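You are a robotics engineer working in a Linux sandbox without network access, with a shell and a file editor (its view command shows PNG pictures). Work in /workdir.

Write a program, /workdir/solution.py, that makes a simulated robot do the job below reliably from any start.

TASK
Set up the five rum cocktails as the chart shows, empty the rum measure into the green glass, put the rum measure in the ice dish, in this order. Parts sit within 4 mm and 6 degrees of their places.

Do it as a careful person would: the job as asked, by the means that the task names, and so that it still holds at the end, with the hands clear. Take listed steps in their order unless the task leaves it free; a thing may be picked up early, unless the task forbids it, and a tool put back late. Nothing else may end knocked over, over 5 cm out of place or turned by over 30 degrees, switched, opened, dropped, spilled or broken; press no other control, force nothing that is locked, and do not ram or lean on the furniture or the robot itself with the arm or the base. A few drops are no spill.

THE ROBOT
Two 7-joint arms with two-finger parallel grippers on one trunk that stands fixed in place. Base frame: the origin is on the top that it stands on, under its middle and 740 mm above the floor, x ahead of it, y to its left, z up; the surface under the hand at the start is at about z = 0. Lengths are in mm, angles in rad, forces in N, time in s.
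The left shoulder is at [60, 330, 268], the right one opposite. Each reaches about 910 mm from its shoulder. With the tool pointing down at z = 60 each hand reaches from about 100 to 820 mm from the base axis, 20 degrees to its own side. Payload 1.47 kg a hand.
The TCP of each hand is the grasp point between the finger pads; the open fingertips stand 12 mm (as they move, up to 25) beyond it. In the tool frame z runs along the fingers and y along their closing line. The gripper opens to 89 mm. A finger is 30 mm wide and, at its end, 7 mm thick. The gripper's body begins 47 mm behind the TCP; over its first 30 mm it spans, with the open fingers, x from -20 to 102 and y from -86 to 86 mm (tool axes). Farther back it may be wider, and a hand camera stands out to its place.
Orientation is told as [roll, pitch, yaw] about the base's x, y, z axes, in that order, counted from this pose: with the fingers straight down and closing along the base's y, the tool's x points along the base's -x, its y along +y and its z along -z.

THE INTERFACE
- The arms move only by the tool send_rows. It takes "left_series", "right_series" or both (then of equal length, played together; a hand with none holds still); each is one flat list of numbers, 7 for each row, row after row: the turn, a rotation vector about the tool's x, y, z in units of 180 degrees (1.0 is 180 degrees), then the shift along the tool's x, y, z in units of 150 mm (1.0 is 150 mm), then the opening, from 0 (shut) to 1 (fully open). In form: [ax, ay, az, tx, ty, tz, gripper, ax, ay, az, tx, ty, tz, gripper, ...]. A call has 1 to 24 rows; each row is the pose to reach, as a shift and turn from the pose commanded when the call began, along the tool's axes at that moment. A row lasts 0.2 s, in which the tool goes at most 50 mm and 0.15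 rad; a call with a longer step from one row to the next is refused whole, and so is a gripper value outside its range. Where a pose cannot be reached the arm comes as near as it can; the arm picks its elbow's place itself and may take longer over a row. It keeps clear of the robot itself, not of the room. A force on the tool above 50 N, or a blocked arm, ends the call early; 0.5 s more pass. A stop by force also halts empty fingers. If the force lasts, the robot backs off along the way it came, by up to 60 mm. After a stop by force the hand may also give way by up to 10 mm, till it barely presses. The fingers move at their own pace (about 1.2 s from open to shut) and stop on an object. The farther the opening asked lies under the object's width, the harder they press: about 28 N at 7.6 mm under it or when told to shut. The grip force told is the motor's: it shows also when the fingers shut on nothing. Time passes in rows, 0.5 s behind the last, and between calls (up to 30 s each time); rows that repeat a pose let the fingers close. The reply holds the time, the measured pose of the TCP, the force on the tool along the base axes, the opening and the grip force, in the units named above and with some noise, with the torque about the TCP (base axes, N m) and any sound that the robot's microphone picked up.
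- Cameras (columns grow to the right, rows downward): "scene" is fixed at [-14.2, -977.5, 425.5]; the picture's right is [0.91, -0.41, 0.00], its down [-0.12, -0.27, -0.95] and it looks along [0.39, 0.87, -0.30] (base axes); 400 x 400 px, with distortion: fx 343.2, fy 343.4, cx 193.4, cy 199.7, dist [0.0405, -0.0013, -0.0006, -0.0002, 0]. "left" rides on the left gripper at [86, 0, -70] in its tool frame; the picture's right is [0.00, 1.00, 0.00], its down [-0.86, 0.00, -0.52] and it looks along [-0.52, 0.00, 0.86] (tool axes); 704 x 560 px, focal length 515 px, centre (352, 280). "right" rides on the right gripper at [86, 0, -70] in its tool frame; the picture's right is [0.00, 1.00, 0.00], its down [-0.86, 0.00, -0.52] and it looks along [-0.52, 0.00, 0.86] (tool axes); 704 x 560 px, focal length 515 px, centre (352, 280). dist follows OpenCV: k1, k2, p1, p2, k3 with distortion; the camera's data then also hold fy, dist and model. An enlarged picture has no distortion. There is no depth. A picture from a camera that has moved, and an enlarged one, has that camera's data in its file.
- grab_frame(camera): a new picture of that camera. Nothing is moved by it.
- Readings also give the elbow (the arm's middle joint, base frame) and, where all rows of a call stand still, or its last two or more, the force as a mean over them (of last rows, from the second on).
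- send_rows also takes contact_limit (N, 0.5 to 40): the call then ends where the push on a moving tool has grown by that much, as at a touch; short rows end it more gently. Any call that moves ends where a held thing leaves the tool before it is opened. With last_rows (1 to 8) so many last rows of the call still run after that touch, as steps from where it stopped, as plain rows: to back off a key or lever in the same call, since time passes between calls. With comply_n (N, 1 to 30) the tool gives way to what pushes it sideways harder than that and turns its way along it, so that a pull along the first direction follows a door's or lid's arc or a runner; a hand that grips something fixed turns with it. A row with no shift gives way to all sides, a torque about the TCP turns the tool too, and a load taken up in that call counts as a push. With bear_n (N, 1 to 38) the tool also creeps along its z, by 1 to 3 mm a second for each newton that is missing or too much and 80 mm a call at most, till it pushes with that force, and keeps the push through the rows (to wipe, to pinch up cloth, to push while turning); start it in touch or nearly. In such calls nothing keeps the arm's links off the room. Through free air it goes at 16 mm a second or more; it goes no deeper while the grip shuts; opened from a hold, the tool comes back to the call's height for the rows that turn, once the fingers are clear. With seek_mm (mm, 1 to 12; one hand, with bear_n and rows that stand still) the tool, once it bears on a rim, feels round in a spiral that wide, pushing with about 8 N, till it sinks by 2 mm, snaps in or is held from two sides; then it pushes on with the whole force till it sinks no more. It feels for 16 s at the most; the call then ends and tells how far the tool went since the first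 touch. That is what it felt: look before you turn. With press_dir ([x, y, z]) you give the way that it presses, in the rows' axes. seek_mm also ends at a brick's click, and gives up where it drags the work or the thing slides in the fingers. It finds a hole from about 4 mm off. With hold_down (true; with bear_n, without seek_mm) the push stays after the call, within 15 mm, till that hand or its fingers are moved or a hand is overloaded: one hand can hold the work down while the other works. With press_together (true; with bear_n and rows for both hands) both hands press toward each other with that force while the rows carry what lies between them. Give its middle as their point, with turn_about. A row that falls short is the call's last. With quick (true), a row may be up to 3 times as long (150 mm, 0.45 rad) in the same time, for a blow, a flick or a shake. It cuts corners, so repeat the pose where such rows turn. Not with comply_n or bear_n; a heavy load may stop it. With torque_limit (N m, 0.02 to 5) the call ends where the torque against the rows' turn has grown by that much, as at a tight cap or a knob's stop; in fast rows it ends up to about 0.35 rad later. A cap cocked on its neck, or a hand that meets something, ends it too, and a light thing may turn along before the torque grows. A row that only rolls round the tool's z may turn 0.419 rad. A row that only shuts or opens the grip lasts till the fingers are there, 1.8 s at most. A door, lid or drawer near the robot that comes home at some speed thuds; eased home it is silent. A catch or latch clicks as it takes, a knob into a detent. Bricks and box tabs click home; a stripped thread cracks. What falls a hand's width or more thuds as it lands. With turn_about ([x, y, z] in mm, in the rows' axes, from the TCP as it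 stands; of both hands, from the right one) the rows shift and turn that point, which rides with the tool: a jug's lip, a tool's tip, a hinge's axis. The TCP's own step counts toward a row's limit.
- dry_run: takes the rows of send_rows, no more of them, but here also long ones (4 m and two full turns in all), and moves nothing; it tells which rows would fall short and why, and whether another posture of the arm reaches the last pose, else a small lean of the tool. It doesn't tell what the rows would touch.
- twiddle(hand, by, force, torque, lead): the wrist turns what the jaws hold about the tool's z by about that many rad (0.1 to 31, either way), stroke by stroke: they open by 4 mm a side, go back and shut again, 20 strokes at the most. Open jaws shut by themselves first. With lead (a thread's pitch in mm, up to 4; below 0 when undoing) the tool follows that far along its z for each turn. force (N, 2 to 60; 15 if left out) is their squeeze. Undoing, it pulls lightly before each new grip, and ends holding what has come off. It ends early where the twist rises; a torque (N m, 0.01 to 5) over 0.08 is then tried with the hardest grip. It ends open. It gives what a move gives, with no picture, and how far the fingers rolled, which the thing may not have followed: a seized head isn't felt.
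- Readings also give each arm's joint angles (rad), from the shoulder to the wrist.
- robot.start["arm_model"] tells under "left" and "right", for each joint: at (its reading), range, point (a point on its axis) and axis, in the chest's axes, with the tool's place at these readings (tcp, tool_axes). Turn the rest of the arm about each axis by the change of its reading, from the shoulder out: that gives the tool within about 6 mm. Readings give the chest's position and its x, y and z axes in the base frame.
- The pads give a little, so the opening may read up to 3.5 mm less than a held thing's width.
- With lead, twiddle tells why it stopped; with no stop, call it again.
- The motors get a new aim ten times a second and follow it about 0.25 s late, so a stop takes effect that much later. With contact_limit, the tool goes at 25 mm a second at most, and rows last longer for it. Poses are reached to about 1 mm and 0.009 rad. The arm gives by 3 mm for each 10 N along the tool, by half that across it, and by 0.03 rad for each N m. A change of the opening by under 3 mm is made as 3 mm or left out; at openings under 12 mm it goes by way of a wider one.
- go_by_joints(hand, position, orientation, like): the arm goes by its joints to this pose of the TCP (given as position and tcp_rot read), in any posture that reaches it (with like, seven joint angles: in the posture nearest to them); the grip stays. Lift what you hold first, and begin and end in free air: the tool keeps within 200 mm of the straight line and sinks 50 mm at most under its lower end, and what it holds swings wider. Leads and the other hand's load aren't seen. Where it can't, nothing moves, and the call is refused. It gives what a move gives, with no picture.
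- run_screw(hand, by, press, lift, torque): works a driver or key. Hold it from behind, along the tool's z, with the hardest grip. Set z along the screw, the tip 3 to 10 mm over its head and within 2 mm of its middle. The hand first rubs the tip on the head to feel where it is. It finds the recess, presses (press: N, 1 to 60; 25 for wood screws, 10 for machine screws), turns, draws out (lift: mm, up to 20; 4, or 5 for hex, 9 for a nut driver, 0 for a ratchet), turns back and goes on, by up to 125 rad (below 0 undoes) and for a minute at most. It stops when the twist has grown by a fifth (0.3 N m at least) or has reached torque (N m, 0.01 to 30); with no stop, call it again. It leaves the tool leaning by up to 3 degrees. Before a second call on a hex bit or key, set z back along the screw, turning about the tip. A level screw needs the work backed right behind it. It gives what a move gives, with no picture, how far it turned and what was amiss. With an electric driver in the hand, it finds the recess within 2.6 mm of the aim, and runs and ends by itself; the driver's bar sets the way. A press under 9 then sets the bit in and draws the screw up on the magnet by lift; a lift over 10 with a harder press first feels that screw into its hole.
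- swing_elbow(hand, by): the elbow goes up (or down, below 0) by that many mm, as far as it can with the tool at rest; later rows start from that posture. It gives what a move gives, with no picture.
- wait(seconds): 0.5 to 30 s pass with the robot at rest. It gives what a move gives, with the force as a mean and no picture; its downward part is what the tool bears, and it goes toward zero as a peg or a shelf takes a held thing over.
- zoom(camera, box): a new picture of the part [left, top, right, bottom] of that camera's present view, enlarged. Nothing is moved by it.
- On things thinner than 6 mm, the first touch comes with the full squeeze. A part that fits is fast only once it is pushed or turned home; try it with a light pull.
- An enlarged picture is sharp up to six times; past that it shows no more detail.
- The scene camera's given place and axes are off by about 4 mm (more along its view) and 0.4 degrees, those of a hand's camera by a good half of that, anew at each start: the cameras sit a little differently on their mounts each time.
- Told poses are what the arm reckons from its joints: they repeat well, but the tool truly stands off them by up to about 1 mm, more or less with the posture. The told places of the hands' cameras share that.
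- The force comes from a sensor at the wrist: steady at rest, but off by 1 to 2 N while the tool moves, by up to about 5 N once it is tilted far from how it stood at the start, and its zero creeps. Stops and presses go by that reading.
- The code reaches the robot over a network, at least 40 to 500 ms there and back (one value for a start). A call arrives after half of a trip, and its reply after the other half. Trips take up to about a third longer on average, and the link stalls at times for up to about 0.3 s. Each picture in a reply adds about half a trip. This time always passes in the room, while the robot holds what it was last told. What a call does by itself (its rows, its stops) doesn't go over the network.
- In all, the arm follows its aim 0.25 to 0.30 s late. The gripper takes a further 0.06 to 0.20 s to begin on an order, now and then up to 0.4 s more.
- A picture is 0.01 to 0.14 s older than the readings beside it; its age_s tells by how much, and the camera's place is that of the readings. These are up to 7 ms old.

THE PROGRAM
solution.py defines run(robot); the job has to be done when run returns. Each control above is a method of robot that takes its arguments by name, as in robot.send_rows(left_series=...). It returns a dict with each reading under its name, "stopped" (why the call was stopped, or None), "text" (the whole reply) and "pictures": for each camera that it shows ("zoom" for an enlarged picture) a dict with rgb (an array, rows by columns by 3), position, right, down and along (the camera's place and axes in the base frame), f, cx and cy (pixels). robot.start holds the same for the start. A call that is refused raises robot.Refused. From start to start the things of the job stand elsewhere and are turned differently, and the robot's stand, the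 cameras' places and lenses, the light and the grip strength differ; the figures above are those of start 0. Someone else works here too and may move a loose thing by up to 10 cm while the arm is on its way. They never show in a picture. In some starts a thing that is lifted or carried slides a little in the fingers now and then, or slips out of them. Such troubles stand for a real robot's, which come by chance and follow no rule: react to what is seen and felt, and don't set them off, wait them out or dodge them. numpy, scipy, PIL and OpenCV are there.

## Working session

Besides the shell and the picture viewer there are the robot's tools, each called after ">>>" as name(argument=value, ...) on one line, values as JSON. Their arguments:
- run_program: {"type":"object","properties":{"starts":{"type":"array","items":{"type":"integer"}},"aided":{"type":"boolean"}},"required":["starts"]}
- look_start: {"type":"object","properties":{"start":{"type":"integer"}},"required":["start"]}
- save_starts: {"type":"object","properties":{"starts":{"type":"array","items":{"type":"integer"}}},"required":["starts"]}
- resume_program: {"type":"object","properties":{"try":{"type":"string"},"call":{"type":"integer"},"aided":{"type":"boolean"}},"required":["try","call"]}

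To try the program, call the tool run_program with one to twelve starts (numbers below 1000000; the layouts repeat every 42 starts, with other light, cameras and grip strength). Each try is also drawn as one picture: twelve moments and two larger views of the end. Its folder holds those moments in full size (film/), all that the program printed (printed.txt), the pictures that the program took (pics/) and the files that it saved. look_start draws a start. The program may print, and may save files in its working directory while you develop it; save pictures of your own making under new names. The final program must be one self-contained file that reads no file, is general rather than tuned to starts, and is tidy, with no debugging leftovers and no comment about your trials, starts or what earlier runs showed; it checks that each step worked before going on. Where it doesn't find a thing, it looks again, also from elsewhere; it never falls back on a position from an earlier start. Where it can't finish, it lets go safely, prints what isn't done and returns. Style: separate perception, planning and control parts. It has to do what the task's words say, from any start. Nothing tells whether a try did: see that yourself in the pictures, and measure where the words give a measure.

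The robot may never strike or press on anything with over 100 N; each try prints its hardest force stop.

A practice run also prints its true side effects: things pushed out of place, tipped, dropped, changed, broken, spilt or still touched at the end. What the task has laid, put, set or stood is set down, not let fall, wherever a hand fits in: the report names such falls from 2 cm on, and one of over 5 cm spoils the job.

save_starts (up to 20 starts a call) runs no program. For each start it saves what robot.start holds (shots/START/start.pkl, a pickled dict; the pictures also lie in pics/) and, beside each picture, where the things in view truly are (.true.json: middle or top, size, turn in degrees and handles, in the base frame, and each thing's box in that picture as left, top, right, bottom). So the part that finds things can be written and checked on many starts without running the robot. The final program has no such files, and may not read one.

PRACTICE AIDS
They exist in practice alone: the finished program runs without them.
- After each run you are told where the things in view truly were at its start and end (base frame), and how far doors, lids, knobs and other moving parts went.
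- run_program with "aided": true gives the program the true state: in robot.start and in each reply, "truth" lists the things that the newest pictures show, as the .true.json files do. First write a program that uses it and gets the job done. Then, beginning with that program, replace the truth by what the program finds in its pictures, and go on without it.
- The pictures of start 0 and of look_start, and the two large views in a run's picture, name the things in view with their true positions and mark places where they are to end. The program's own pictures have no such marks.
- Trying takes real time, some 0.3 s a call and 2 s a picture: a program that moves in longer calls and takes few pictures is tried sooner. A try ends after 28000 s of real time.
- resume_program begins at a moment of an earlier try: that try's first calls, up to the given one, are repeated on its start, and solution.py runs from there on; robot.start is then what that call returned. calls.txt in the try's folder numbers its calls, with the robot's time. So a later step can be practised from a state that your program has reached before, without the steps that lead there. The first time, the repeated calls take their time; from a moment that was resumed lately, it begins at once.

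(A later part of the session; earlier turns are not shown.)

>>> run_program(starts=[412,1,5,9,13,17,21,25], aided=true)

```text
start 412: the program ran to its end; ended at 284 s after 170 calls; force stops 0; side effects: none; picture: runs/068_start412/film.png
truly, at the start (base frame, mm): tasting board middle [292.0, -97.0, 11.0], turned 79.0 degrees; green glass middle [465.0, -158.0, 41.0], turned -127.0 degrees; ice block middle [311.0, 375.0, 20.0], turned -27.0 degrees; lime wheel middle [324.0, -458.0, 27.0], turned -102.0 degrees; blue glass middle [465.0, 85.0, 41.0], turned 161.0 degrees; lime wheel middle [258.0, -443.0, 27.0], turned -102.0 degrees; orange glass middle [447.0, 221.0, 41.0], turned -143.0 degrees; ice block middle [330.0, 433.0, 20.0], turned -13.0 degrees; orange wheel middle [391.0, -472.0, 33.0], turned -102.0 degrees; yellow glass middle [499.0, -348.0, 41.0], turned 118.0 degrees; pineapple wedge middle [291.0, -451.0, 27.0], turned -102.0 degrees; red glass middle [472.0, -28.0, 41.0], turned 1.0 degrees; lemon wheel middle [358.0, -465.0, 30.0], turned -102.0 degrees; rum measure middle [207.0, 264.0, 28.0], turned 171.0 degrees; recipe chart middle [644.0, 122.0, 133.0], turned -92.0 degrees; garnish rack middle [324.0, -458.0, 9.0], turned -102.0 degrees
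truly, at the end (base frame, mm): tasting board middle [292.0, -97.0, 11.0], turned 79.0 degrees; green glass middle [246.0, -276.0, 54.0], turned -172.0 degrees; ice block middle [311.0, 375.0, 20.0], turned -27.0 degrees; lime wheel middle [237.0, -251.0, 92.0], turned 109.0 degrees; blue glass middle [264.0, -185.0, 54.0], turned 132.0 degrees; ice block middle [246.0, -277.0, 43.0], turned -103.0 degrees; lime wheel middle [258.0, -443.0, 27.0], turned -102.0 degrees; orange glass middle [447.0, 221.0, 41.0], turned -143.0 degrees; ice block middle [330.0, 433.0, 20.0], turned -13.0 degrees; orange wheel middle [391.0, -472.0, 33.0], turned -102.0 degrees; yellow glass middle [499.0, -348.0, 41.0], turned 118.0 degrees; pineapple wedge middle [291.0, -451.0, 27.0], turned -102.0 degrees; red glass middle [472.0, -28.0, 41.0], turned 1.0 degrees; lemon wheel middle [358.0, -465.0, 30.0], turned -102.0 degrees; rum measure middle [207.0, 264.0, 28.0], turned 171.0 degrees; garnish rack middle [324.0, -458.0, 9.0], turned -102.0 degrees
[40] Trouble: the green glass is not where it was.
[170] Trouble: neither hand can do it with the measure where it is.
[170] Trouble: neither hand can do it with the measure where it is.
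[170] Not done: pour the rum and put the measure into the dish

start 1: the program ran to its end; ended at 321 s after 208 calls; force stops 0; side effects: fl measure is still touched; picture: runs/068_start1/film.png
truly, at the start (base frame, mm): tasting board middle [264.0, 14.0, 11.0], turned -91.0 degrees; ice block middle [385.0, 323.0, 20.0], turned 80.0 degrees; lime wheel middle [348.0, -290.0, 27.0], turned -89.0 degrees; blue glass middle [462.0, 223.0, 41.0], turned 170.0 degrees; ice block middle [386.0, 383.0, 20.0], turned 87.0 degrees; lime wheel middle [280.0, -292.0, 27.0], turned -89.0 degrees; orange glass middle [407.0, -120.0, 41.0], turned -65.0 degrees; ice block middle [325.0, 324.0, 20.0], turned 94.0 degrees; orange wheel middle [416.0, -289.0, 33.0], turned -89.0 degrees; yellow glass middle [491.0, -239.0, 41.0], turned 167.0 degrees; pineapple wedge middle [314.0, -291.0, 27.0], turned -89.0 degrees; red glass middle [452.0, 67.0, 41.0], turned -150.0 degrees; lemon wheel middle [382.0, -290.0, 30.0], turned -89.0 degrees; rum measure middle [378.0, 500.0, 28.0], turned -36.0 degrees; dish top [355.0, 354.0, 4.0], turned 89.0 degrees; ice dish middle [355.0, 354.0, 7.0], turned 89.0 degrees
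truly, at the end (base frame, mm): tasting board middle [264.0, 14.0, 11.0], turned -91.0 degrees; green glass middle [279.0, 197.0, 54.0], turned 142.0 degrees; lime wheel middle [348.0, -290.0, 27.0], turned -89.0 degrees; blue glass middle [277.0, 106.0, 54.0], turned 65.0 degrees; ice block middle [386.0, 383.0, 20.0], turned 87.0 degrees; lime wheel middle [292.0, 173.0, 92.0], turned -61.0 degrees; orange glass middle [407.0, -120.0, 41.0], turned -65.0 degrees; ice block middle [325.0, 324.0, 20.0], turned 94.0 degrees; orange wheel middle [416.0, -289.0, 33.0], turned -89.0 degrees; yellow glass middle [491.0, -239.0, 41.0], turned 167.0 degrees; pineapple wedge middle [314.0, -291.0, 27.0], turned -89.0 degrees; red glass middle [452.0, 67.0, 41.0], turned -150.0 degrees; lemon wheel middle [382.0, -290.0, 30.0], turned -89.0 degrees; rum measure middle [236.0, 170.0, 185.0], turned -91.0 degrees; ice dish middle [355.0, 354.0, 7.0], turned 89.0 degrees; recipe chart middle [639.0, 332.0, 133.0], turned -90.0 degrees
EXC _pour2:2385 < add_rum:2198 < attempt:2222 < _only:2369 < g:2309 < serve:2242 KeyError('poured')

start 5: the program ran to its end; ended at 239 s after 153 calls; force stops 0; side effects: none; picture: runs/068_start5/film.png
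truly, at the start (base frame, mm): tasting board middle [248.0, -316.0, 11.0], turned -72.0 degrees; green glass middle [438.0, -452.0, 41.0], turned -24.0 degrees; ice block middle [187.0, 152.0, 20.0], turned -157.0 degrees; lime wheel middle [329.0, -636.0, 27.0], turned -98.0 degrees; blue glass middle [390.0, -1.0, 41.0], turned -130.0 degrees; lime wheel middle [261.0, -627.0, 27.0], turned -98.0 degrees; orange glass middle [441.0, -331.0, 41.0], turned 4.0 degrees; ice block middle [219.0, 101.0, 20.0], turned -143.0 degrees; orange wheel middle [396.0, -646.0, 33.0], turned -98.0 degrees; yellow glass middle [426.0, -736.0, 41.0], turned -91.0 degrees; pineapple wedge middle [295.0, -632.0, 27.0], turned -98.0 degrees; red glass middle [450.0, -169.0, 41.0], turned 83.0 degrees; lemon wheel middle [362.0, -641.0, 30.0], turned -98.0 degrees; rum measure middle [395.0, 172.0, 28.0], turned -70.0 degrees; dish top [178.0, 110.0, 4.0], turned -148.0 degrees; ice dish middle [178.0, 110.0, 7.0], turned -148.0 degrees
truly, at the end (base frame, mm): tasting board middle [248.0, -316.0, 11.0], turned -72.0 degrees; green glass middle [204.0, -137.0, 54.0], turned 96.0 degrees; ice block middle [187.0, 152.0, 20.0], turned -157.0 degrees; lime wheel middle [224.0, -155.0, 92.0], turned -42.0 degrees; blue glass middle [232.0, -224.0, 54.0], turned -160.0 degrees; ice block middle [137.0, 120.0, 20.0], turned -150.0 degrees; lime wheel middle [261.0, -627.0, 27.0], turned -98.0 degrees; orange glass middle [441.0, -331.0, 41.0], turned 4.0 degrees; ice block middle [203.0, -137.0, 43.0], turned -163.0 degrees; orange wheel middle [396.0, -646.0, 33.0], turned -98.0 degrees; yellow glass middle [426.0, -736.0, 41.0], turned -91.0 degrees; pineapple wedge middle [295.0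, -632.0, 27.0], turned -98.0 degrees; red glass middle [450.0, -169.0, 41.0], turned 83.0 degrees; lemon wheel middle [362.0, -641.0, 30.0], turned -98.0 degrees; dish top [178.0, 110.0, 4.0], turned -148.0 degrees; ice dish middle [178.0, 110.0, 7.0], turned -148.0 degrees
[153] Trouble: neither hand can do it with the measure where it is.
[153] Trouble: neither hand can do it with the measure where it is.
[153] Trouble: neither hand can do it with the measure where it is.
[153] Not done: pour the rum and put the measure into the dish

start 9: the program ran to its end; ended at 731 s after 404 calls; force stops 0; side effects: none; picture: runs/068_start9/film.png
truly, at the start (base frame, mm): tasting board middle [261.0, 171.0, 11.0], turned -80.0 degrees; green glass middle [437.0, -28.0, 41.0], turned 177.0 degrees; ice block middle [151.0, 543.0, 20.0], turned -35.0 degrees; lime wheel middle [279.0, -249.0, 27.0], turned -74.0 degrees; blue glass middle [404.0, 122.0, 41.0], turned 89.0 degrees; ice block middle [205.0, 516.0, 20.0], turned -28.0 degrees; lime wheel middle [213.0, -267.0, 27.0], turned -74.0 degrees; orange glass middle [490.0, 120.0, 41.0], turned 91.0 degrees; ice block middle [177.0, 597.0, 20.0], turned -21.0 degrees; orange wheel middle [344.0, -231.0, 33.0], turned -74.0 degrees; yellow glass middle [466.0, -181.0, 41.0], turned -40.0 degrees; pineapple wedge middle [246.0, -258.0, 27.0], turned -74.0 degrees; red glass middle [448.0, 228.0, 41.0], turned 79.0 degrees; lemon wheel middle [311.0, -240.0, 30.0], turned -74.0 degrees; rum measure middle [421.0, 388.0, 28.0], turned -2.0 degrees; dish top [191.0, 556.0, 4.0], turned -26.0 degrees
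truly, at the end (base frame, mm): tasting board middle [261.0, 171.0, 11.0], turned -80.0 degrees; green glass middle [240.0, 354.0, 54.0], turned 114.0 degrees; ice block middle [151.0, 543.0, 20.0], turned -35.0 degrees; lime wheel middle [279.0, -249.0, 27.0], turned -74.0 degrees; blue glass middle [427.0, 26.0, 27.0], turned 179.0 degrees; ice block middle [205.0, 516.0, 20.0], turned -28.0 degrees; lime wheel middle [213.0, -267.0, 27.0], turned -74.0 degrees; orange glass middle [490.0, 120.0, 41.0], turned 91.0 degrees; ice block middle [177.0, 597.0, 20.0], turned -21.0 degrees; orange wheel middle [344.0, -231.0, 33.0], turned -74.0 degrees; yellow glass middle [466.0, -181.0, 41.0], turned -40.0 degrees; pineapple wedge middle [246.0, -258.0, 27.0], turned -74.0 degrees; red glass middle [449.0, 229.0, 41.0], turned 79.0 degrees; lemon wheel middle [311.0, -240.0, 30.0], turned -74.0 degrees; rum measure middle [421.0, 388.0, 28.0], turned -2.0 degrees; dish top [191.0, 556.0, 4.0], turned -26.0 degrees
[49] STOP stopped in row 5 (right hand): the held thing left the tool; the commanded pose is now the measured one
[49] Trouble: stopped in row 5 (right hand): the held thing left the tool; the commanded pose is now the measured one.
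[140] STOP stopped in row 5 (right hand): the held thing left the tool; the commanded pose is now the measured one
[404] Not done: put the blue glass on the board; put ice into the green glass; put ice into the blue glass; put ice into the orange glass; put the lime on the green glass; put the lime on the blue gla

start 13: the program ran to its end; ended at 267 s after 152 calls; force stops 0; side effects: none; picture: runs/068_start13/film.png
truly, at the start (base frame, mm): tasting board middle [212.0, -21.0, 11.0], turned 99.0 degrees; green glass middle [392.0, -127.0, 41.0], turned -98.0 degrees; ice block middle [364.0, 393.0, 20.0], turned -15.0 degrees; lime wheel middle [400.0, -344.0, 27.0], turned -98.0 degrees; blue glass middle [365.0, 194.0, 41.0], turned -70.0 degrees; ice block middle [423.0, 387.0, 20.0], turned -8.0 degrees; lime wheel middle [332.0, -334.0, 27.0], turned -98.0 degrees; orange glass middle [419.0, -24.0, 41.0], turned -1.0 degrees; ice block middle [370.0, 453.0, 20.0], turned -1.0 degrees; orange wheel middle [467.0, -353.0, 33.0], turned -98.0 degrees; yellow glass middle [415.0, -221.0, 41.0], turned 174.0 degrees; pineapple wedge middle [366.0, -339.0, 27.0], turned -98.0 degrees; red glass middle [357.0, 101.0, 41.0], turned 89.0 degrees; lemon wheel middle [433.0, -348.0, 30.0], turned -98.0 degrees; rum measure middle [230.0, 374.0, 28.0], turned 58.0 degrees; dish top [397.0, 420.0, 4.0], turned -6.0 degrees
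truly, at the end (base frame, mm): tasting board middle [212.0, -21.0, 11.0], turned 99.0 degrees; green glass middle [229.0, -205.0, 54.0], turned -116.0 degrees; ice block middle [364.0, 393.0, 20.0], turned -15.0 degrees; lime wheel middle [400.0, -344.0, 27.0], turned -98.0 degrees; blue glass middle [215.0, -115.0, 54.0], turned -115.0 degrees; ice block middle [423.0, 387.0, 20.0], turned -8.0 degrees; lime wheel middle [213.0, -185.0, 92.0], turned -51.0 degrees; orange glass middle [419.0, -24.0, 41.0], turned -1.0 degrees; ice block middle [229.0, -206.0, 43.0], turned -171.0 degrees; yellow glass middle [415.0, -221.0, 41.0], turned 174.0 degrees; pineapple wedge middle [366.0, -339.0, 27.0], turned -98.0 degrees; red glass middle [357.0, 101.0, 41.0], turned 89.0 degrees; lemon wheel middle [433.0, -348.0, 30.0], turned -98.0 degrees; rum measure middle [230.0, 374.0, 28.0], turned 58.0 degrees; dish top [397.0, 420.0, 4.0], turned -6.0 degrees; garnish rack middle [400.0, -344.0, 9.0], turned -98.0 degrees
[152] Trouble: neither hand can do it with the measure where it is.
[152] Trouble: neither hand can do it with the measure where it is.
[152] Trouble: neither hand can do it with the measure where it is.
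[152] Not done: pour the rum and put the measure into the dish

start 17: the program ran to its end; ended at 297 s after 178 calls; force stops 0; side effects: none; picture: runs/068_start17/film.png
truly, at the start (base frame, mm): tasting board middle [256.0, 111.0, 11.0], turned -91.0 degrees; green glass middle [441.0, 166.0, 41.0], turned 4.0 degrees; ice block middle [241.0, 539.0, 20.0], turned 40.0 degrees; lime wheel middle [202.0, -202.0, 27.0], turned -79.0 degrees; blue glass middle [386.0, 72.0, 41.0], turned 119.0 degrees; ice block middle [280.0, 585.0, 20.0], turned 47.0 degrees; lime wheel middle [135.0, -215.0, 27.0], turned -79.0 degrees; orange glass middle [388.0, -133.0, 41.0], turned -73.0 degrees; ice block middle [195.0, 578.0, 20.0], turned 54.0 degrees; orange wheel middle [269.0, -189.0, 33.0], turned -79.0 degrees; yellow glass middle [376.0, -322.0, 41.0], turned -176.0 degrees; pineapple wedge middle [168.0, -209.0, 27.0], turned -79.0 degrees; red glass middle [81.0, 197.0, 41.0], turned 115.0 degrees; lemon wheel middle [235.0, -196.0, 30.0], turned -79.0 degrees; rum measure middle [368.0, 315.0, 28.0], turned -123.0 degrees; dish top [238.0, 582.0, 4.0], turned 49.0 degrees
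truly, at the end (base frame, mm): tasting board middle [256.0, 111.0, 11.0], turned -91.0 degrees; green glass middle [270.0, 296.0, 54.0], turned -91.0 degrees; ice block middle [241.0, 539.0, 20.0], turned 40.0 degrees; lime wheel middle [283.0, 272.0, 92.0], turned -61.0 degrees; blue glass middle [269.0, 203.0, 54.0], turned 148.0 degrees; ice block middle [280.0, 585.0, 20.0], turned 47.0 degrees; lime wheel middle [135.0, -215.0, 27.0], turned -79.0 degrees; orange glass middle [388.0, -133.0, 41.0], turned -73.0 degrees; ice block middle [270.0, 295.0, 43.0], turned -3.0 degrees; orange wheel middle [269.0, -189.0, 33.0], turned -79.0 degrees; yellow glass middle [376.0, -322.0, 41.0], turned -176.0 degrees; pineapple wedge middle [168.0, -209.0, 27.0], turned -79.0 degrees; red glass middle [81.0, 197.0, 41.0], turned 115.0 degrees; lemon wheel middle [235.0, -196.0, 30.0], turned -79.0 degrees; rum measure middle [368.0, 315.0, 28.0], turned -123.0 degrees; dish top [238.0, 582.0, 4.0], turned 49.0 degrees
[178] Trouble: neither hand can do it with the measure where it is.
[178] Trouble: neither hand can do it with the measure where it is.
[178] Trouble: neither hand can do it with the measure where it is.
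[178] Not done: pour the rum and put the measure into the dish

start 21: the program ran to its end; ended at 312 s after 177 calls; force stops 0; side effects: none; picture: runs/068_start21/film.png
truly, at the start (base frame, mm): tasting board middle [220.0, 72.0, 11.0], turned -91.0 degrees; green glass middle [419.0, -49.0, 41.0], turned 148.0 degrees; ice block middle [163.0, 480.0, 20.0], turned -101.0 degrees; lime wheel middle [375.0, -284.0, 27.0], turned -78.0 degrees; blue glass middle [416.0, 295.0, 41.0], turned 135.0 degrees; ice block middle [161.0, 420.0, 20.0], turned -94.0 degrees; lime wheel middle [309.0, -299.0, 27.0], turned -78.0 degrees; orange glass middle [403.0, 47.0, 41.0], turned -15.0 degrees; ice block middle [223.0, 477.0, 20.0], turned -87.0 degrees; orange wheel middle [442.0, -270.0, 33.0], turned -78.0 degrees; yellow glass middle [332.0, -158.0, 41.0], turned -168.0 degrees; pineapple wedge middle [342.0, -292.0, 27.0], turned -78.0 degrees; red glass middle [394.0, 173.0, 41.0], turned -61.0 degrees; lemon wheel middle [408.0, -277.0, 30.0], turned -78.0 degrees; rum measure middle [441.0, 394.0, 28.0], turned 140.0 degrees; dish top [192.0, 449.0, 4.0], turned -92.0 degrees
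truly, at the end (base frame, mm): tasting board middle [220.0, 72.0, 11.0], turned -91.0 degrees; green glass middle [236.0, 256.0, 54.0], turned -152.0 degrees; lime wheel middle [249.0, 232.0, 92.0], turned 119.0 degrees; blue glass middle [233.0, 164.0, 54.0], turned 122.0 degrees; ice block middle [161.0, 420.0, 20.0], turned -94.0 degrees; lime wheel middle [309.0, -299.0, 27.0], turned -78.0 degrees; orange glass middle [403.0, 47.0, 41.0], turned -15.0 degrees; ice block middle [237.0, 256.0, 43.0], turned -92.0 degrees; orange wheel middle [442.0, -270.0, 33.0], turned -78.0 degrees; yellow glass middle [332.0, -158.0, 41.0], turned -168.0 degrees; pineapple wedge middle [342.0, -292.0, 27.0], turned -78.0 degrees; red glass middle [394.0, 173.0, 41.0], turned -61.0 degrees; lemon wheel middle [408.0, -277.0, 30.0], turned -78.0 degrees; ice dish middle [192.0, 449.0, 7.0], turned -92.0 degrees; recipe chart middle [600.0, 290.0, 133.0], turned -90.0 degrees
[68] Trouble: the blue glass is not where it was.
[177] Trouble: neither hand can do it with the measure where it is.
[177] Trouble: neither hand can do it with the measure where it is.
[177] Not done: pour the rum and put the measure into the dish

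start 25: the program ran to its end; ended at 274 s after 153 calls; force stops 0; side effects: none; picture: runs/068_start25/film.png
truly, at the start (base frame, mm): tasting board middle [256.0, 25.0, 11.0], turned -94.0 degrees; green glass middle [449.0, -405.0, 41.0], turned -30.0 degrees; ice block middle [372.0, 475.0, 20.0], turned 176.0 degrees; lime wheel middle [288.0, -365.0, 27.0], turned -105.0 degrees; blue glass middle [428.0, 214.0, 41.0], turned 78.0 degrees; ice block middle [312.0, 470.0, 20.0], turned -177.0 degrees; lime wheel middle [223.0, -348.0, 27.0], turned -105.0 degrees; orange glass middle [448.0, -92.0, 41.0], turned -35.0 degrees; ice block middle [377.0, 415.0, 20.0], turned -170.0 degrees; orange wheel middle [354.0, -383.0, 33.0], turned -105.0 degrees; yellow glass middle [477.0, -207.0, 41.0], turned 148.0 degrees; pineapple wedge middle [256.0, -356.0, 27.0], turned -105.0 degrees; red glass middle [424.0, 124.0, 41.0], turned 79.0 degrees; lemon wheel middle [321.0, -374.0, 30.0], turned -105.0 degrees; rum measure middle [454.0, 313.0, 28.0], turned -134.0 degrees; recipe chart middle [652.0, 253.0, 133.0], turned -91.0 degrees
truly, at the end (base frame, mm): tasting board middle [256.0, 25.0, 11.0], turned -94.0 degrees; green glass middle [281.0, 208.0, 54.0], turned -150.0 degrees; ice block middle [372.0, 475.0, 20.0], turned 176.0 degrees; lime wheel middle [292.0, 184.0, 92.0], turned 116.0 degrees; blue glass middle [275.0, 116.0, 54.0], turned 78.0 degrees; ice block middle [312.0, 470.0, 20.0], turned -177.0 degrees; lime wheel middle [223.0, -348.0, 27.0], turned -105.0 degrees; orange glass middle [448.0, -92.0, 41.0], turned -35.0 degrees; ice block middle [281.0, 207.0, 43.0], turned 177.0 degrees; orange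 wheel middle [354.0, -383.0, 33.0], turned -105.0 degrees; yellow glass middle [477.0, -207.0, 41.0], turned 148.0 degrees; pineapple wedge middle [256.0, -356.0, 27.0], turned -105.0 degrees; red glass middle [424.0, 124.0, 41.0], turned 79.0 degrees; lemon wheel middle [321.0, -374.0, 30.0], turned -105.0 degrees; rum measure middle [454.0, 313.0, 28.0], turned -134.0 degrees; ice dish middle [344.0, 443.0, 7.0], turned -175.0 degrees
[153] Trouble: neither hand can do it with the measure where it is.
[153] Trouble: neither hand can do it with the measure where it is.
[153] Trouble: neither hand can do it with the measure where it is.
[153] Not done: pour the rum and put the measure into the dish
```

```bash
cd /workdir; grep -v "  loc " runs/068_start9/log.txt | cut -c1-330 | sed -n 1,110p; sed -n '/== add_rum/,$p' runs/068_start1/log.txt | grep -v " loc "
```

```text
[0] == place_glass green
[4]   ELBOW 470 91 557
[17]   ELBOW 453 69 517
[26]   ELBOW 450 68 513
[33] cand board [260.69 171.33] 0.8 True
[33] cand board [244.04 261.85] 0.63 False
[33] cand board [277.33  80.78] 0.62 False
[33] cand board [262.18 163.14] 0.51 False
[33] cand dish [191.66 557.96] 0.73 True
[33] cand dish [201.33 553.73] 0.49 False
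[33] cand dish [196.79 568.67] 0.39 False
[33] cand rack [ 278.48 -248.6 ] 0.86 True
[33] cand rack [ 288.37 -245.78] 0.59 False
[33] cand rack [ 262.83 -252.91] 0.52 False
[33] cand glass [403.66 122.49] 0.81 True
[33] cand glass [ 465.55 -180.04] 0.8 True
[33] cand glass [437.19 -28.07] 0.79 True
[33] cand glass [447.22 229.32] 0.76 True
[33] cand glass [489.8 120.4] 0.75 True
[33] colours ['green', 'blue', 'orange', 'yellow', 'red'] [[0, 62, 0, 0, 2], [0, 0, 1, 38, 0], [50, 0, 1, 3, 0], [0, 0, 2, 0, 26], [0, 0, 15, 0, 1]]
[33] cand measure [420.22 388.42] 0.62 True
[33] cand measure [399.69 119.73] 0.31 False
[33]   ice peaks [0.42, 0.41, 0.26, 0.11]
[33] found board 261 171 280; dish 192 558 64; rack 278 -249 106; blue glass 404 122 0; yellow glass 466 -180 0; green glass 437 -28 0; red glass 447 229 0; orange glass 490 120 0; measure 420 388 0; ice 146 537 58; ice 178 596 70; ice 204 513 64; orange 344 -230 106; lemon 311 -239 106; lime 278 -249 106; pineapple 246 -258 106
[35] plan right 0.3 1.93
[40]   ELBOW 448 103 545
[49] STOP stopped in row 5 (right hand): the held thing left the tool; the commanded pose is now the measured one
[49] Trouble: stopped in row 5 (right hand): the held thing left the tool; the commanded pose is now the measured one.
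[57] unmoved green glass [-25.18 -24.31   0.  ] 0.05
[57] found board 261 171 280; dish 192 558 64; rack 278 -249 106; blue glass 404 122 0; yellow glass 466 -180 0; red glass 447 229 0; orange glass 490 120 0; measure 420 388 0; ice 146 537 58; ice 178 596 70; ice 204 513 64; orange 344 -230 106; lemon 311 -239 106; lime 278 -249 106; pineapple 246 -258 106; lime 213 -267 106
[63] unmoved green glass [-10.64 -25.95   0.  ] 0.06
[63] cand glass [403.59 122.03] 0.87 False
[63] cand glass [ 465.78 -180.4 ] 0.8 False
[63] cand glass [489.86 119.83] 0.8 False
[63] found board 261 171 280; dish 192 558 64; rack 278 -249 106; blue glass 404 122 0; yellow glass 466 -180 0; red glass 447 229 0; orange glass 490 120 0; measure 420 388 0; ice 146 537 58; ice 178 596 70; ice 204 513 64; orange 344 -230 106; lemon 311 -239 106; lime 278 -249 106; pineapple 246 -258 106; lime 213 -267 106
[63]   on top [618.26 193.71   0.  ] 0.09
[63]   on top [619.2  176.68   0.  ] 0.1
[63]   on top [ 611.19 -233.4     0.  ] 0.12
[63]   on top [312.09 133.69  22.  ] 0.09
[63]   lying [([377.0, -130.0, 27.0], np.float64(0.49)), ([412.0, -72.0, 27.0], np.float64(0.3)), ([371.0, -143.0, 27.0], np.float64(0.0)), ([399.0, -124.0, 27.0], np.float64(0.03)), ([401.0, -125.0, 27.0], np.float64(0.04)), ([652.0, -104.0, 27.0], np.float64(0.01)), ([386.0, -117.0, 27.0], np.float64(0.01)), ([637.0, -105.0, 2
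[66]   stands out 0.97
[71] plan left -0.8 2.01
[75]   stands out 0.92
[77]   stands out 0.92
[84]   held [ 0.49  0.   -0.01] -0.4 s0.43
[87]   ELBOW 389 56 440
[96] plan left -0.3 1.85
[110]   held [1.34 0.   0.3 ] -0.2 s0.44
[114]   held [1.41 0.   0.31] -0.2 s0.43
[118]   insert [0. 0. 0.] [-0.09 -0.4  -0.4 ] [ 0.4 -0.2  0. ]
[121] == place_glass blue
[128] plan right 0.0 2.49
[140] STOP stopped in row 5 (right hand): the held thing left the tool; the commanded pose is now the measured one
[140] Trouble: stopped in row 5 (right hand): the held thing left the tool; the commanded pose is now the measured one.
[149] unmoved blue glass [20.9  18.65  0.  ] 0.07
[149] cand glass [489.13 119.49] 0.86 False
[149] cand glass [448.23 228.61] 0.8 False
[149] found board 262 171 -79; dish 192 558 64; rack 278 -249 106; yellow glass 466 -180 0; red glass 447 229 0; orange glass 490 120 0; measure 420 388 0; ice 146 537 58; ice 178 596 70; ice 204 513 64; orange 344 -230 106; lemon 311 -239 106; lime 278 -249 106; pineapple 246 -258 106; lime 213 -267 106
[155]   ELBOW 457 86 541
[156] unmoved blue glass [-12.97   4.67   0.  ] 0.07
[156] cand glass [489.29 118.99] 0.83 False
[156] cand glass [448.32 227.9 ] 0.82 False
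[156] found board 262 171 -79; dish 192 558 64; rack 278 -249 106; yellow glass 466 -180 0; red glass 447 229 0; orange glass 490 120 0; measure 420 388 0; ice 146 537 58; ice 178 596 70; ice 204 513 64; orange 344 -230 106; lemon 311 -239 106; lime 278 -249 106; pineapple 246 -258 106; lime 213 -267 106
[156]   on top [527.02 -76.36   0.  ] 0.11
[156]   on top [620.71 212.44   0.  ] 0.08
[156]   on top [594.87 261.95   0.  ] 0.08
[156]   on top [551.39 -88.42   0.  ] 0.04
[156]   lying [([395.0, 208.0, 27.0], np.float64(0.38)), ([410.0, 219.0, 27.0], np.float64(0.17)), ([425.0, 149.0, 27.0], np.float64(0.25)), ([379.0, 202.0, 27.0], np.float64(0.14)), ([417.0, 206.0, 27.0], np.float64(0.03)), ([433.0, 214.0, 27.0], np.float64(0.03)), ([444.0, 222.0, 27.0], np.float64(0.02)), ([332.0, 26.0, 49.0],
[159]   stands out 0.92
[164] plan right 0.0 0.47
[168]   stands out 0.89
[170]   stands out 0.44
[184]   stands out 0.89
[186] plan right 1.1 2.4
[190]   stands out 0.86
[192]   stands out 0.14
[192] Trouble: the blue glass is not where it was.
[196] cand glass [489.87 120.09] 0.86 False
[196] found board 262 171 -79; dish 192 558 64; rack 278 -249 106; yellow glass 466 -180 0; red glass 447 229 0; orange glass 490 120 0; measure 420 388 0; ice 146 537 58; ice 178 596 70; ice 204 513 64; orange 344 -230 106; lemon 311 -239 106; lime 278 -249 106; pineapple 246 -258 106; lime 213 -267 106
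[202] cand glass [ 465.66 -180.18] 0.92 False
[202] cand glass [489.63 120.05] 0.77 False
[202] found board 262 171 -79; dish 192 558 64; rack 278 -249 106; yellow glass 466 -180 0; red glass 447 229 0; orange glass 490 120 0; measure 420 388 0; ice 146 537 58; ice 178 596 70; ice 204 513 64; orange 344 -230 106; lemon 311 -239 106; lime 278 -249 106; pineapple 246 -258 106; lime 213 -267 106
[202]   on top [331.5  160.19  22.  ] 0.1
[202]   on top [645.46  54.31   0.  ] 0.1
[202]   on top [646.67 199.12   0.  ] 0.05
[202]   on top [647.11 214.57   0.  ] 0.05
[202]   lying [([426.0, 27.0, 27.0], np.float64(0.44)), ([426.0, -40.0, 27.0], np.float64(0.28)), ([448.0, 7.0, 27.0], np.float64(0.05)), ([641.0, -148.0, 27.0], np.float64(0.01)), ([642.0, -133.0, 27.0], np.float64(0.01)), ([334.0, -210.0, 27.0], np.float64(0.0)), ([335.0, -214.0, 27.0], np.float64(0.0)), ([307.0, -154.0, 27.0]
[205]   stands out 0.94
[206] plan right 1.1 2.4
[210]   stands out 0.92
[212]   stands out 0.14
[212] Trouble: the blue glass is not where it was.
[216] cand glass [489.96 119.71] 0.72 False
[216] found board 262 171 -79; dish 192 558 64; rack 278 -249 106; yellow glass 466 -180 0; red glass 447 229 0; orange glass 490 120 0; measure 420 388 0; ice 146 537 58; ice 178 596 70; ice 204 513 64; orange 344 -230 106; lemon 311 -239 106; lime 278 -249 106; pineapple 246 -258 106; lime 213 -267 106
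[222] cand glass [ 465.78 -180.47] 0.93 False
[222] cand glass [489.92 119.71] 0.72 False
[222] found board 262 171 -79; dish 192 558 64; rack 278 -249 106; yellow glass 466 -180 0; red glass 447 229 0; orange glass 490 120 0; measure 420 388 0; ice 146 537 58; ice 178 596 70; ice 204 513 64; orange 344 -230 106; lemon 311 -239 106; lime 278 -249 106; pineapple 246 -258 106; lime 213 -267 106
[222]   on top [626.01 -92.21   0.  ] 0.11
[222]   on top [646.2   53.73   0.  ] 0.1
[222]   on top [ 568.65 -155.68    0.  ] 0.08
[222]   on top [648.09 215.25   0.  ] 0.05
[222]   lying [([426.0, 27.0, 27.0], np.float64(0.45)), ([410.0, 17.0, 27.0], np.float64(0.02)), ([463.0, 16.0, 27.0], np.float64(0.01)), ([291.0, -53.0, 49.0], np.float64(0.0)), ([309.0, -95.0, 27.0], np.float64(0.0)), ([297.0, -118.0, 27.0], np.float64(0.0)), ([293.0, -97.0, 27.0], np.float64(0.0)), ([300.0, -118.0, 27.0], np.
[225]   stands out 0.94
[226] plan right 1.1 2.4
[230]   stands out 0.92
[232]   stands out 0.14
[232] Trouble: the blue glass is not where it was.
[236] cand glass [490.34 119.5 ] 0.69 False
[236] found board 262 171 -79; dish 192 558 64; rack 278 -249 106; yellow glass 466 -180 0; red glass 447 229 0; orange glass 490 120 0; measure 420 388 0; ice 146 537 58; ice 178 596 70; ice 204 513 64; orange 344 -230 106; lemon 311 -239 106; lime 278 -249 106; pineapple 246 -258 106; lime 213 -267 106
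[242] cand glass [ 466.05 -180.43] 0.79 False
[175] == add_rum
[179] plan left 0.95 1.78
[179] FAKE 9.3 [5.44 0.   6.82]
[184]   ELBOW 476 84 556
[197]   held [-3.53  0.    6.19] -0.0 s0.51
[197]   SLID
[198]   pour gap [15.8 11.9  7.8  8.  12.  17.9 19.1]
[201]   rum 0.38
[206]   held [8.44 0.   1.19] 8.8 s0.69
[206]   SLID
[206]   rum 0.17
EXC _pour2:2385 < add_rum:2198 < attempt:2222 < _only:2369 < g:2309 < serve:2242 KeyError('poured')
real 351s {'go_by_joints': 23, 'dry_run': 21, 'send_rows': 190, 'grab_frame': 30, 'swing_elbow': 6, 'wait': 4}
```

View /workdir/runs/068_start9/film.png

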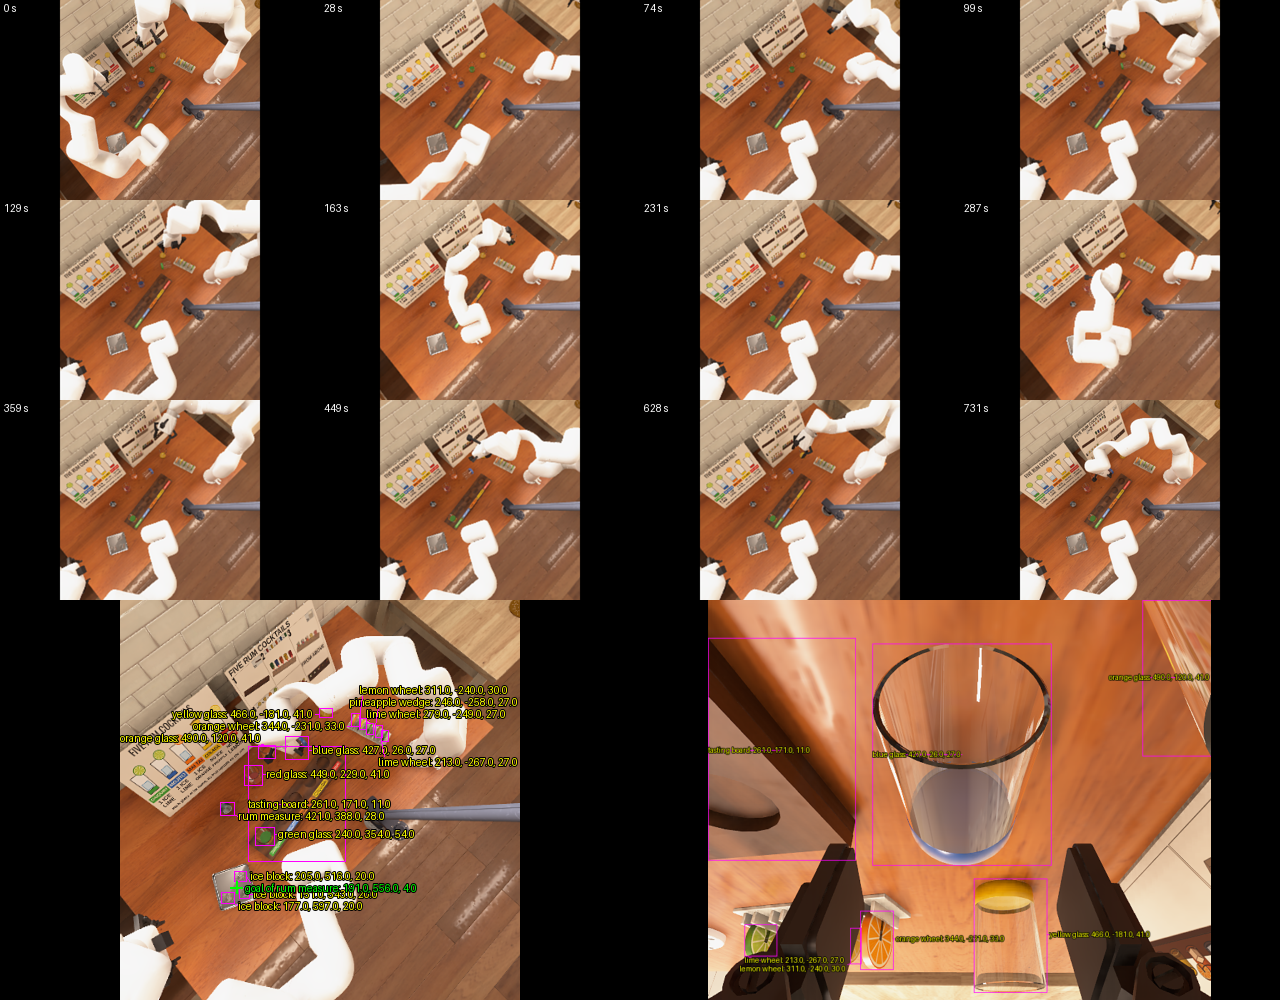

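```bash
cd /workdir; grep -n "^def \|^class " src/2b_find.py src/2a_core.py; sed -n '/^def stands_out/,/^def [a-z_]*(/p' src/2b_find.py; sed -n '/^def locate/,/^def [a-z_]*(/p' src/2b_find.py;  sed -n '/^def held_fit/,$p' src/2b_find.py | head -90
```

```text
src/2b_find.py:3:def slab(profile):
src/2b_find.py:8:def wheel(kind):
src/2b_find.py:13:def cone(kind, margin=0.0):
src/2b_find.py:19:def ice_block():
src/2b_find.py:63:def body_of(thing):
src/2b_find.py:68:def top_view(view, middle, size, cell):
src/2b_find.py:81:def edge_field(views, middle, size, cell):
src/2b_find.py:100:def peaks(scores, count, apart):
src/2b_find.py:112:def search(views, guess, span, turns=(0.0,), count=1):
src/2b_find.py:145:def fit_thing(view, thing, reaches=(5, 3, 2, 1.5)):
src/2b_find.py:152:def refined(views, thing):
src/2b_find.py:163:def colours_at(views, points):
src/2b_find.py:170:def hues_at(views, points):
src/2b_find.py:175:def colour_votes(view, glass):
src/2b_find.py:193:def colour_likeness(views, glass):
src/2b_find.py:199:def paleness(views, thing):
src/2b_find.py:212:def sparkle(views, middle, span):
src/2b_find.py:226:def sparkle_of(views, block):
src/2b_find.py:230:def candidates(views, kind, count, middle, span):
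src/2b_find.py:242:def find_ice(views, middle, yaw, reach, count):
src/2b_find.py:258:def fruit_shapes(views, rack):
src/2b_find.py:270:def rind_colour(views, rack, slot):
src/2b_find.py:279:def find_fruit(views, rack, slots, kinds):
src/2b_find.py:291:def new_things(world, views, kind, count, area):
src/2b_find.py:304:def add_unmoved(world, views):
src/2b_find.py:316:def add_glasses(world, views, area):
src/2b_find.py:333:def add_ice_blocks(world, views):
src/2b_find.py:341:def add_fruit(world, views):
src/2b_find.py:355:def complete(world, views, area):
src/2b_find.py:370:def tiles(views, area, size):
src/2b_find.py:383:def lifted(thing, view, by):
src/2b_find.py:389:def without_known(world, view):
src/2b_find.py:405:def stands_out(views, lying):
src/2b_find.py:433:def find_lying(world, views, area, vessel):
src/2b_find.py:447:def find_on_top(world, views, area, vessel):
src/2b_find.py:460:def find_stray_ice(world, views, area):
src/2b_find.py:475:def find_fallen(world, views, area, name):
src/2b_find.py:488:def outline_in(view, thing):
src/2b_find.py:492:def in_sight(view, thing):
src/2b_find.py:498:def dazzled(view, thing):
src/2b_find.py:503:def close_fits(view, thing):
src/2b_find.py:522:def locate(view, thing):
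src/2b_find.py:539:def ice_yaw(view, block):
src/2b_find.py:550:def held_fit(view, kind, foot, axes, full):
src/2b_find.py:574:def has_rum(view, fit):
src/2a_core.py:8:def ring(radius, z, x=0.0, y=0.0, corners=48):
src/2a_core.py:12:def plate(half, z, x=0.0, y=0.0, rounding=0.0):
src/2a_core.py:19:def box(xs, ys, zs):
src/2a_core.py:24:class Camera:
src/2a_core.py:39:class View:
src/2a_core.py:123:class Fit:
src/2a_core.py:132:def align(view, solids, origin, axes, leeway, reaches=(5, 3, 2, 1.5)):
src/2a_core.py:172:def calibrated(camera, pictures):
def stands_out(views, lying):
    """How much a lying measure, or the coloured base of a lying glass, is of one colour, the
    right one, and unlike what is about it."""
    def colours(view, xs, ys, zs):
        return colours_at([view], lying.placed(box(xs, ys, zs)))

    height, _, radius = VESSELS[lying.kind]
    length = GLASS_FLOOR if lying.kind == "glass" else height
    along, top = np.linspace(0.2, 0.8, 4) * length, np.linspace(-0.7, 0.7, 9) * radius
    scores = []
    for view in views:
        own = np.vstack([colours(view, [-np.sqrt(radius**2 - y**2)], [y], along)[:-1] for y in top])
        if len(own) < 18:
            continue
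        about = [colours(view, [0], [side * (radius + 9)], along) for side in (-1, 1)]
        about += [colours(view, [-radius], top, [z]) for z in (-7, length + 7)]
        colour = np.median(own, 0)
        contrast = np.mean([min(np.median(np.linalg.norm(others - colour, axis=1)) / 45, 1)
                            for others in about])
        hue, saturation = cv2.cvtColor(own[None] / 255, cv2.COLOR_RGB2HSV)[0].T[:2]
        right = saturation < 0.45
        if lying.colour:
            middle, spread = GLASS_HUES[lying.colour]
            right = (np.abs(wrap(hue - middle - 5, 360)) < spread + 14) & (saturation > 0.25)
        scores.append(contrast * right.mean())
    return float(np.mean(scores or 0))


def find_lying(world, views, area, vessel):
def locate(view, thing):
    """The thing as a close view shows it, or None if it is not about where it should be. A fit
    that lands just where it was expected needs less support."""
    fit = max(close_fits(view, thing), key=lambda fit: fit.support)
    found = replace(thing, foot=at_height(fit.origin, thing.foot[2]), yaw=yaw_of(fit.axes))
    alike = True
    if thing.kind == "ice" and (thing.served or fit.visible > 0.6):
        # Glare may leave nothing of a block but its outline.
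        alike = fit.support > 0.45 or sparkle_of([view], found) > (0.5 if thing.served else 0.12)
    elif thing.lean:
        alike = stands_out([view], found) > 0.3
        print("  stands out", round(stands_out([view], found), 2))  #dev
    print("  loc", thing.name, fit.origin - thing.foot, round(np.degrees(wrap(found.yaw - thing.yaw)), 1), f"s{fit.support:.2f} m{sparkle_of([view], found):.2f} v{fit.visible:.2f}")  #dev
    bar = FOUND_CLOSE_UP[thing.kind] * (0.8 if level_distance(found.foot, thing.foot) < 1.5 else 1)
    return found if fit.support >= bar and alike else None


def ice_yaw(view, block):
def held_fit(view, kind, foot, axes, full):
    """Fit a glass or the measure that is held, given how it sat before (in the tool's axes).
    It can only have slid between the pads and turned about their closing line. If it is full,
    its floor is hidden, and a turn does not show."""
    rim = MODELS[kind][1] * UP
    edges, turns = (MODELS[kind][0], ()) if full else (MODELS[kind][0] + FLOORS[kind], (-0.1, 0.1))
    solids = [(corners - rim, shade) for corners, shade in edges]
    leeway = (2, 0.7, 2, 0.02, 0 if full else 0.06, 0)

    def from_start(slide, turn):
        turned = view.tool @ axes @ Rotation.from_rotvec([0, turn, 0]).as_matrix()
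        origin = view.tcp + view.tool @ (foot + axes @ (rim + slide))
        return align(view, solids, origin, turned, leeway, (8, 4, 2))

    def merit(slide, fit):
        return fit.support - 0.03 * slide.any() - 0.002 * np.linalg.norm(slide)

    fits = [(slide, from_start(slide, 0)) for slide in box((0, -4, 4), (0,), range(-30, 19, 3))]
    fits = sorted(fits, key=lambda pair: -merit(*pair))[:4]
    fits += [(slide, from_start(slide, turn)) for slide, _ in fits for turn in turns]
    fit = max(fits, key=lambda pair: merit(*pair))[1]
    return replace(fit, origin=fit.origin - fit.axes @ rim)


def has_rum(view, fit):
    """Whether the edge of a liquid shows on the wall of the measure that this fit has found."""
    edges = [ring(np.interp(z, (0, MEASURE_HEIGHT), (MEASURE_FOOT_RADIUS, MEASURE_RADIUS)) - 1.2, z)
             for z in range(14, 46, 4)]
    fits = [align(view, [(edge, 0)], fit.origin, fit.axes, (1, 1, 1, 0, 0, 0), (3, 2))
            for edge in edges]
    print("  rum", round(max(fit.support for fit in fits), 2))  #dev
    return max(fit.support for fit in fits) > 0.25
```

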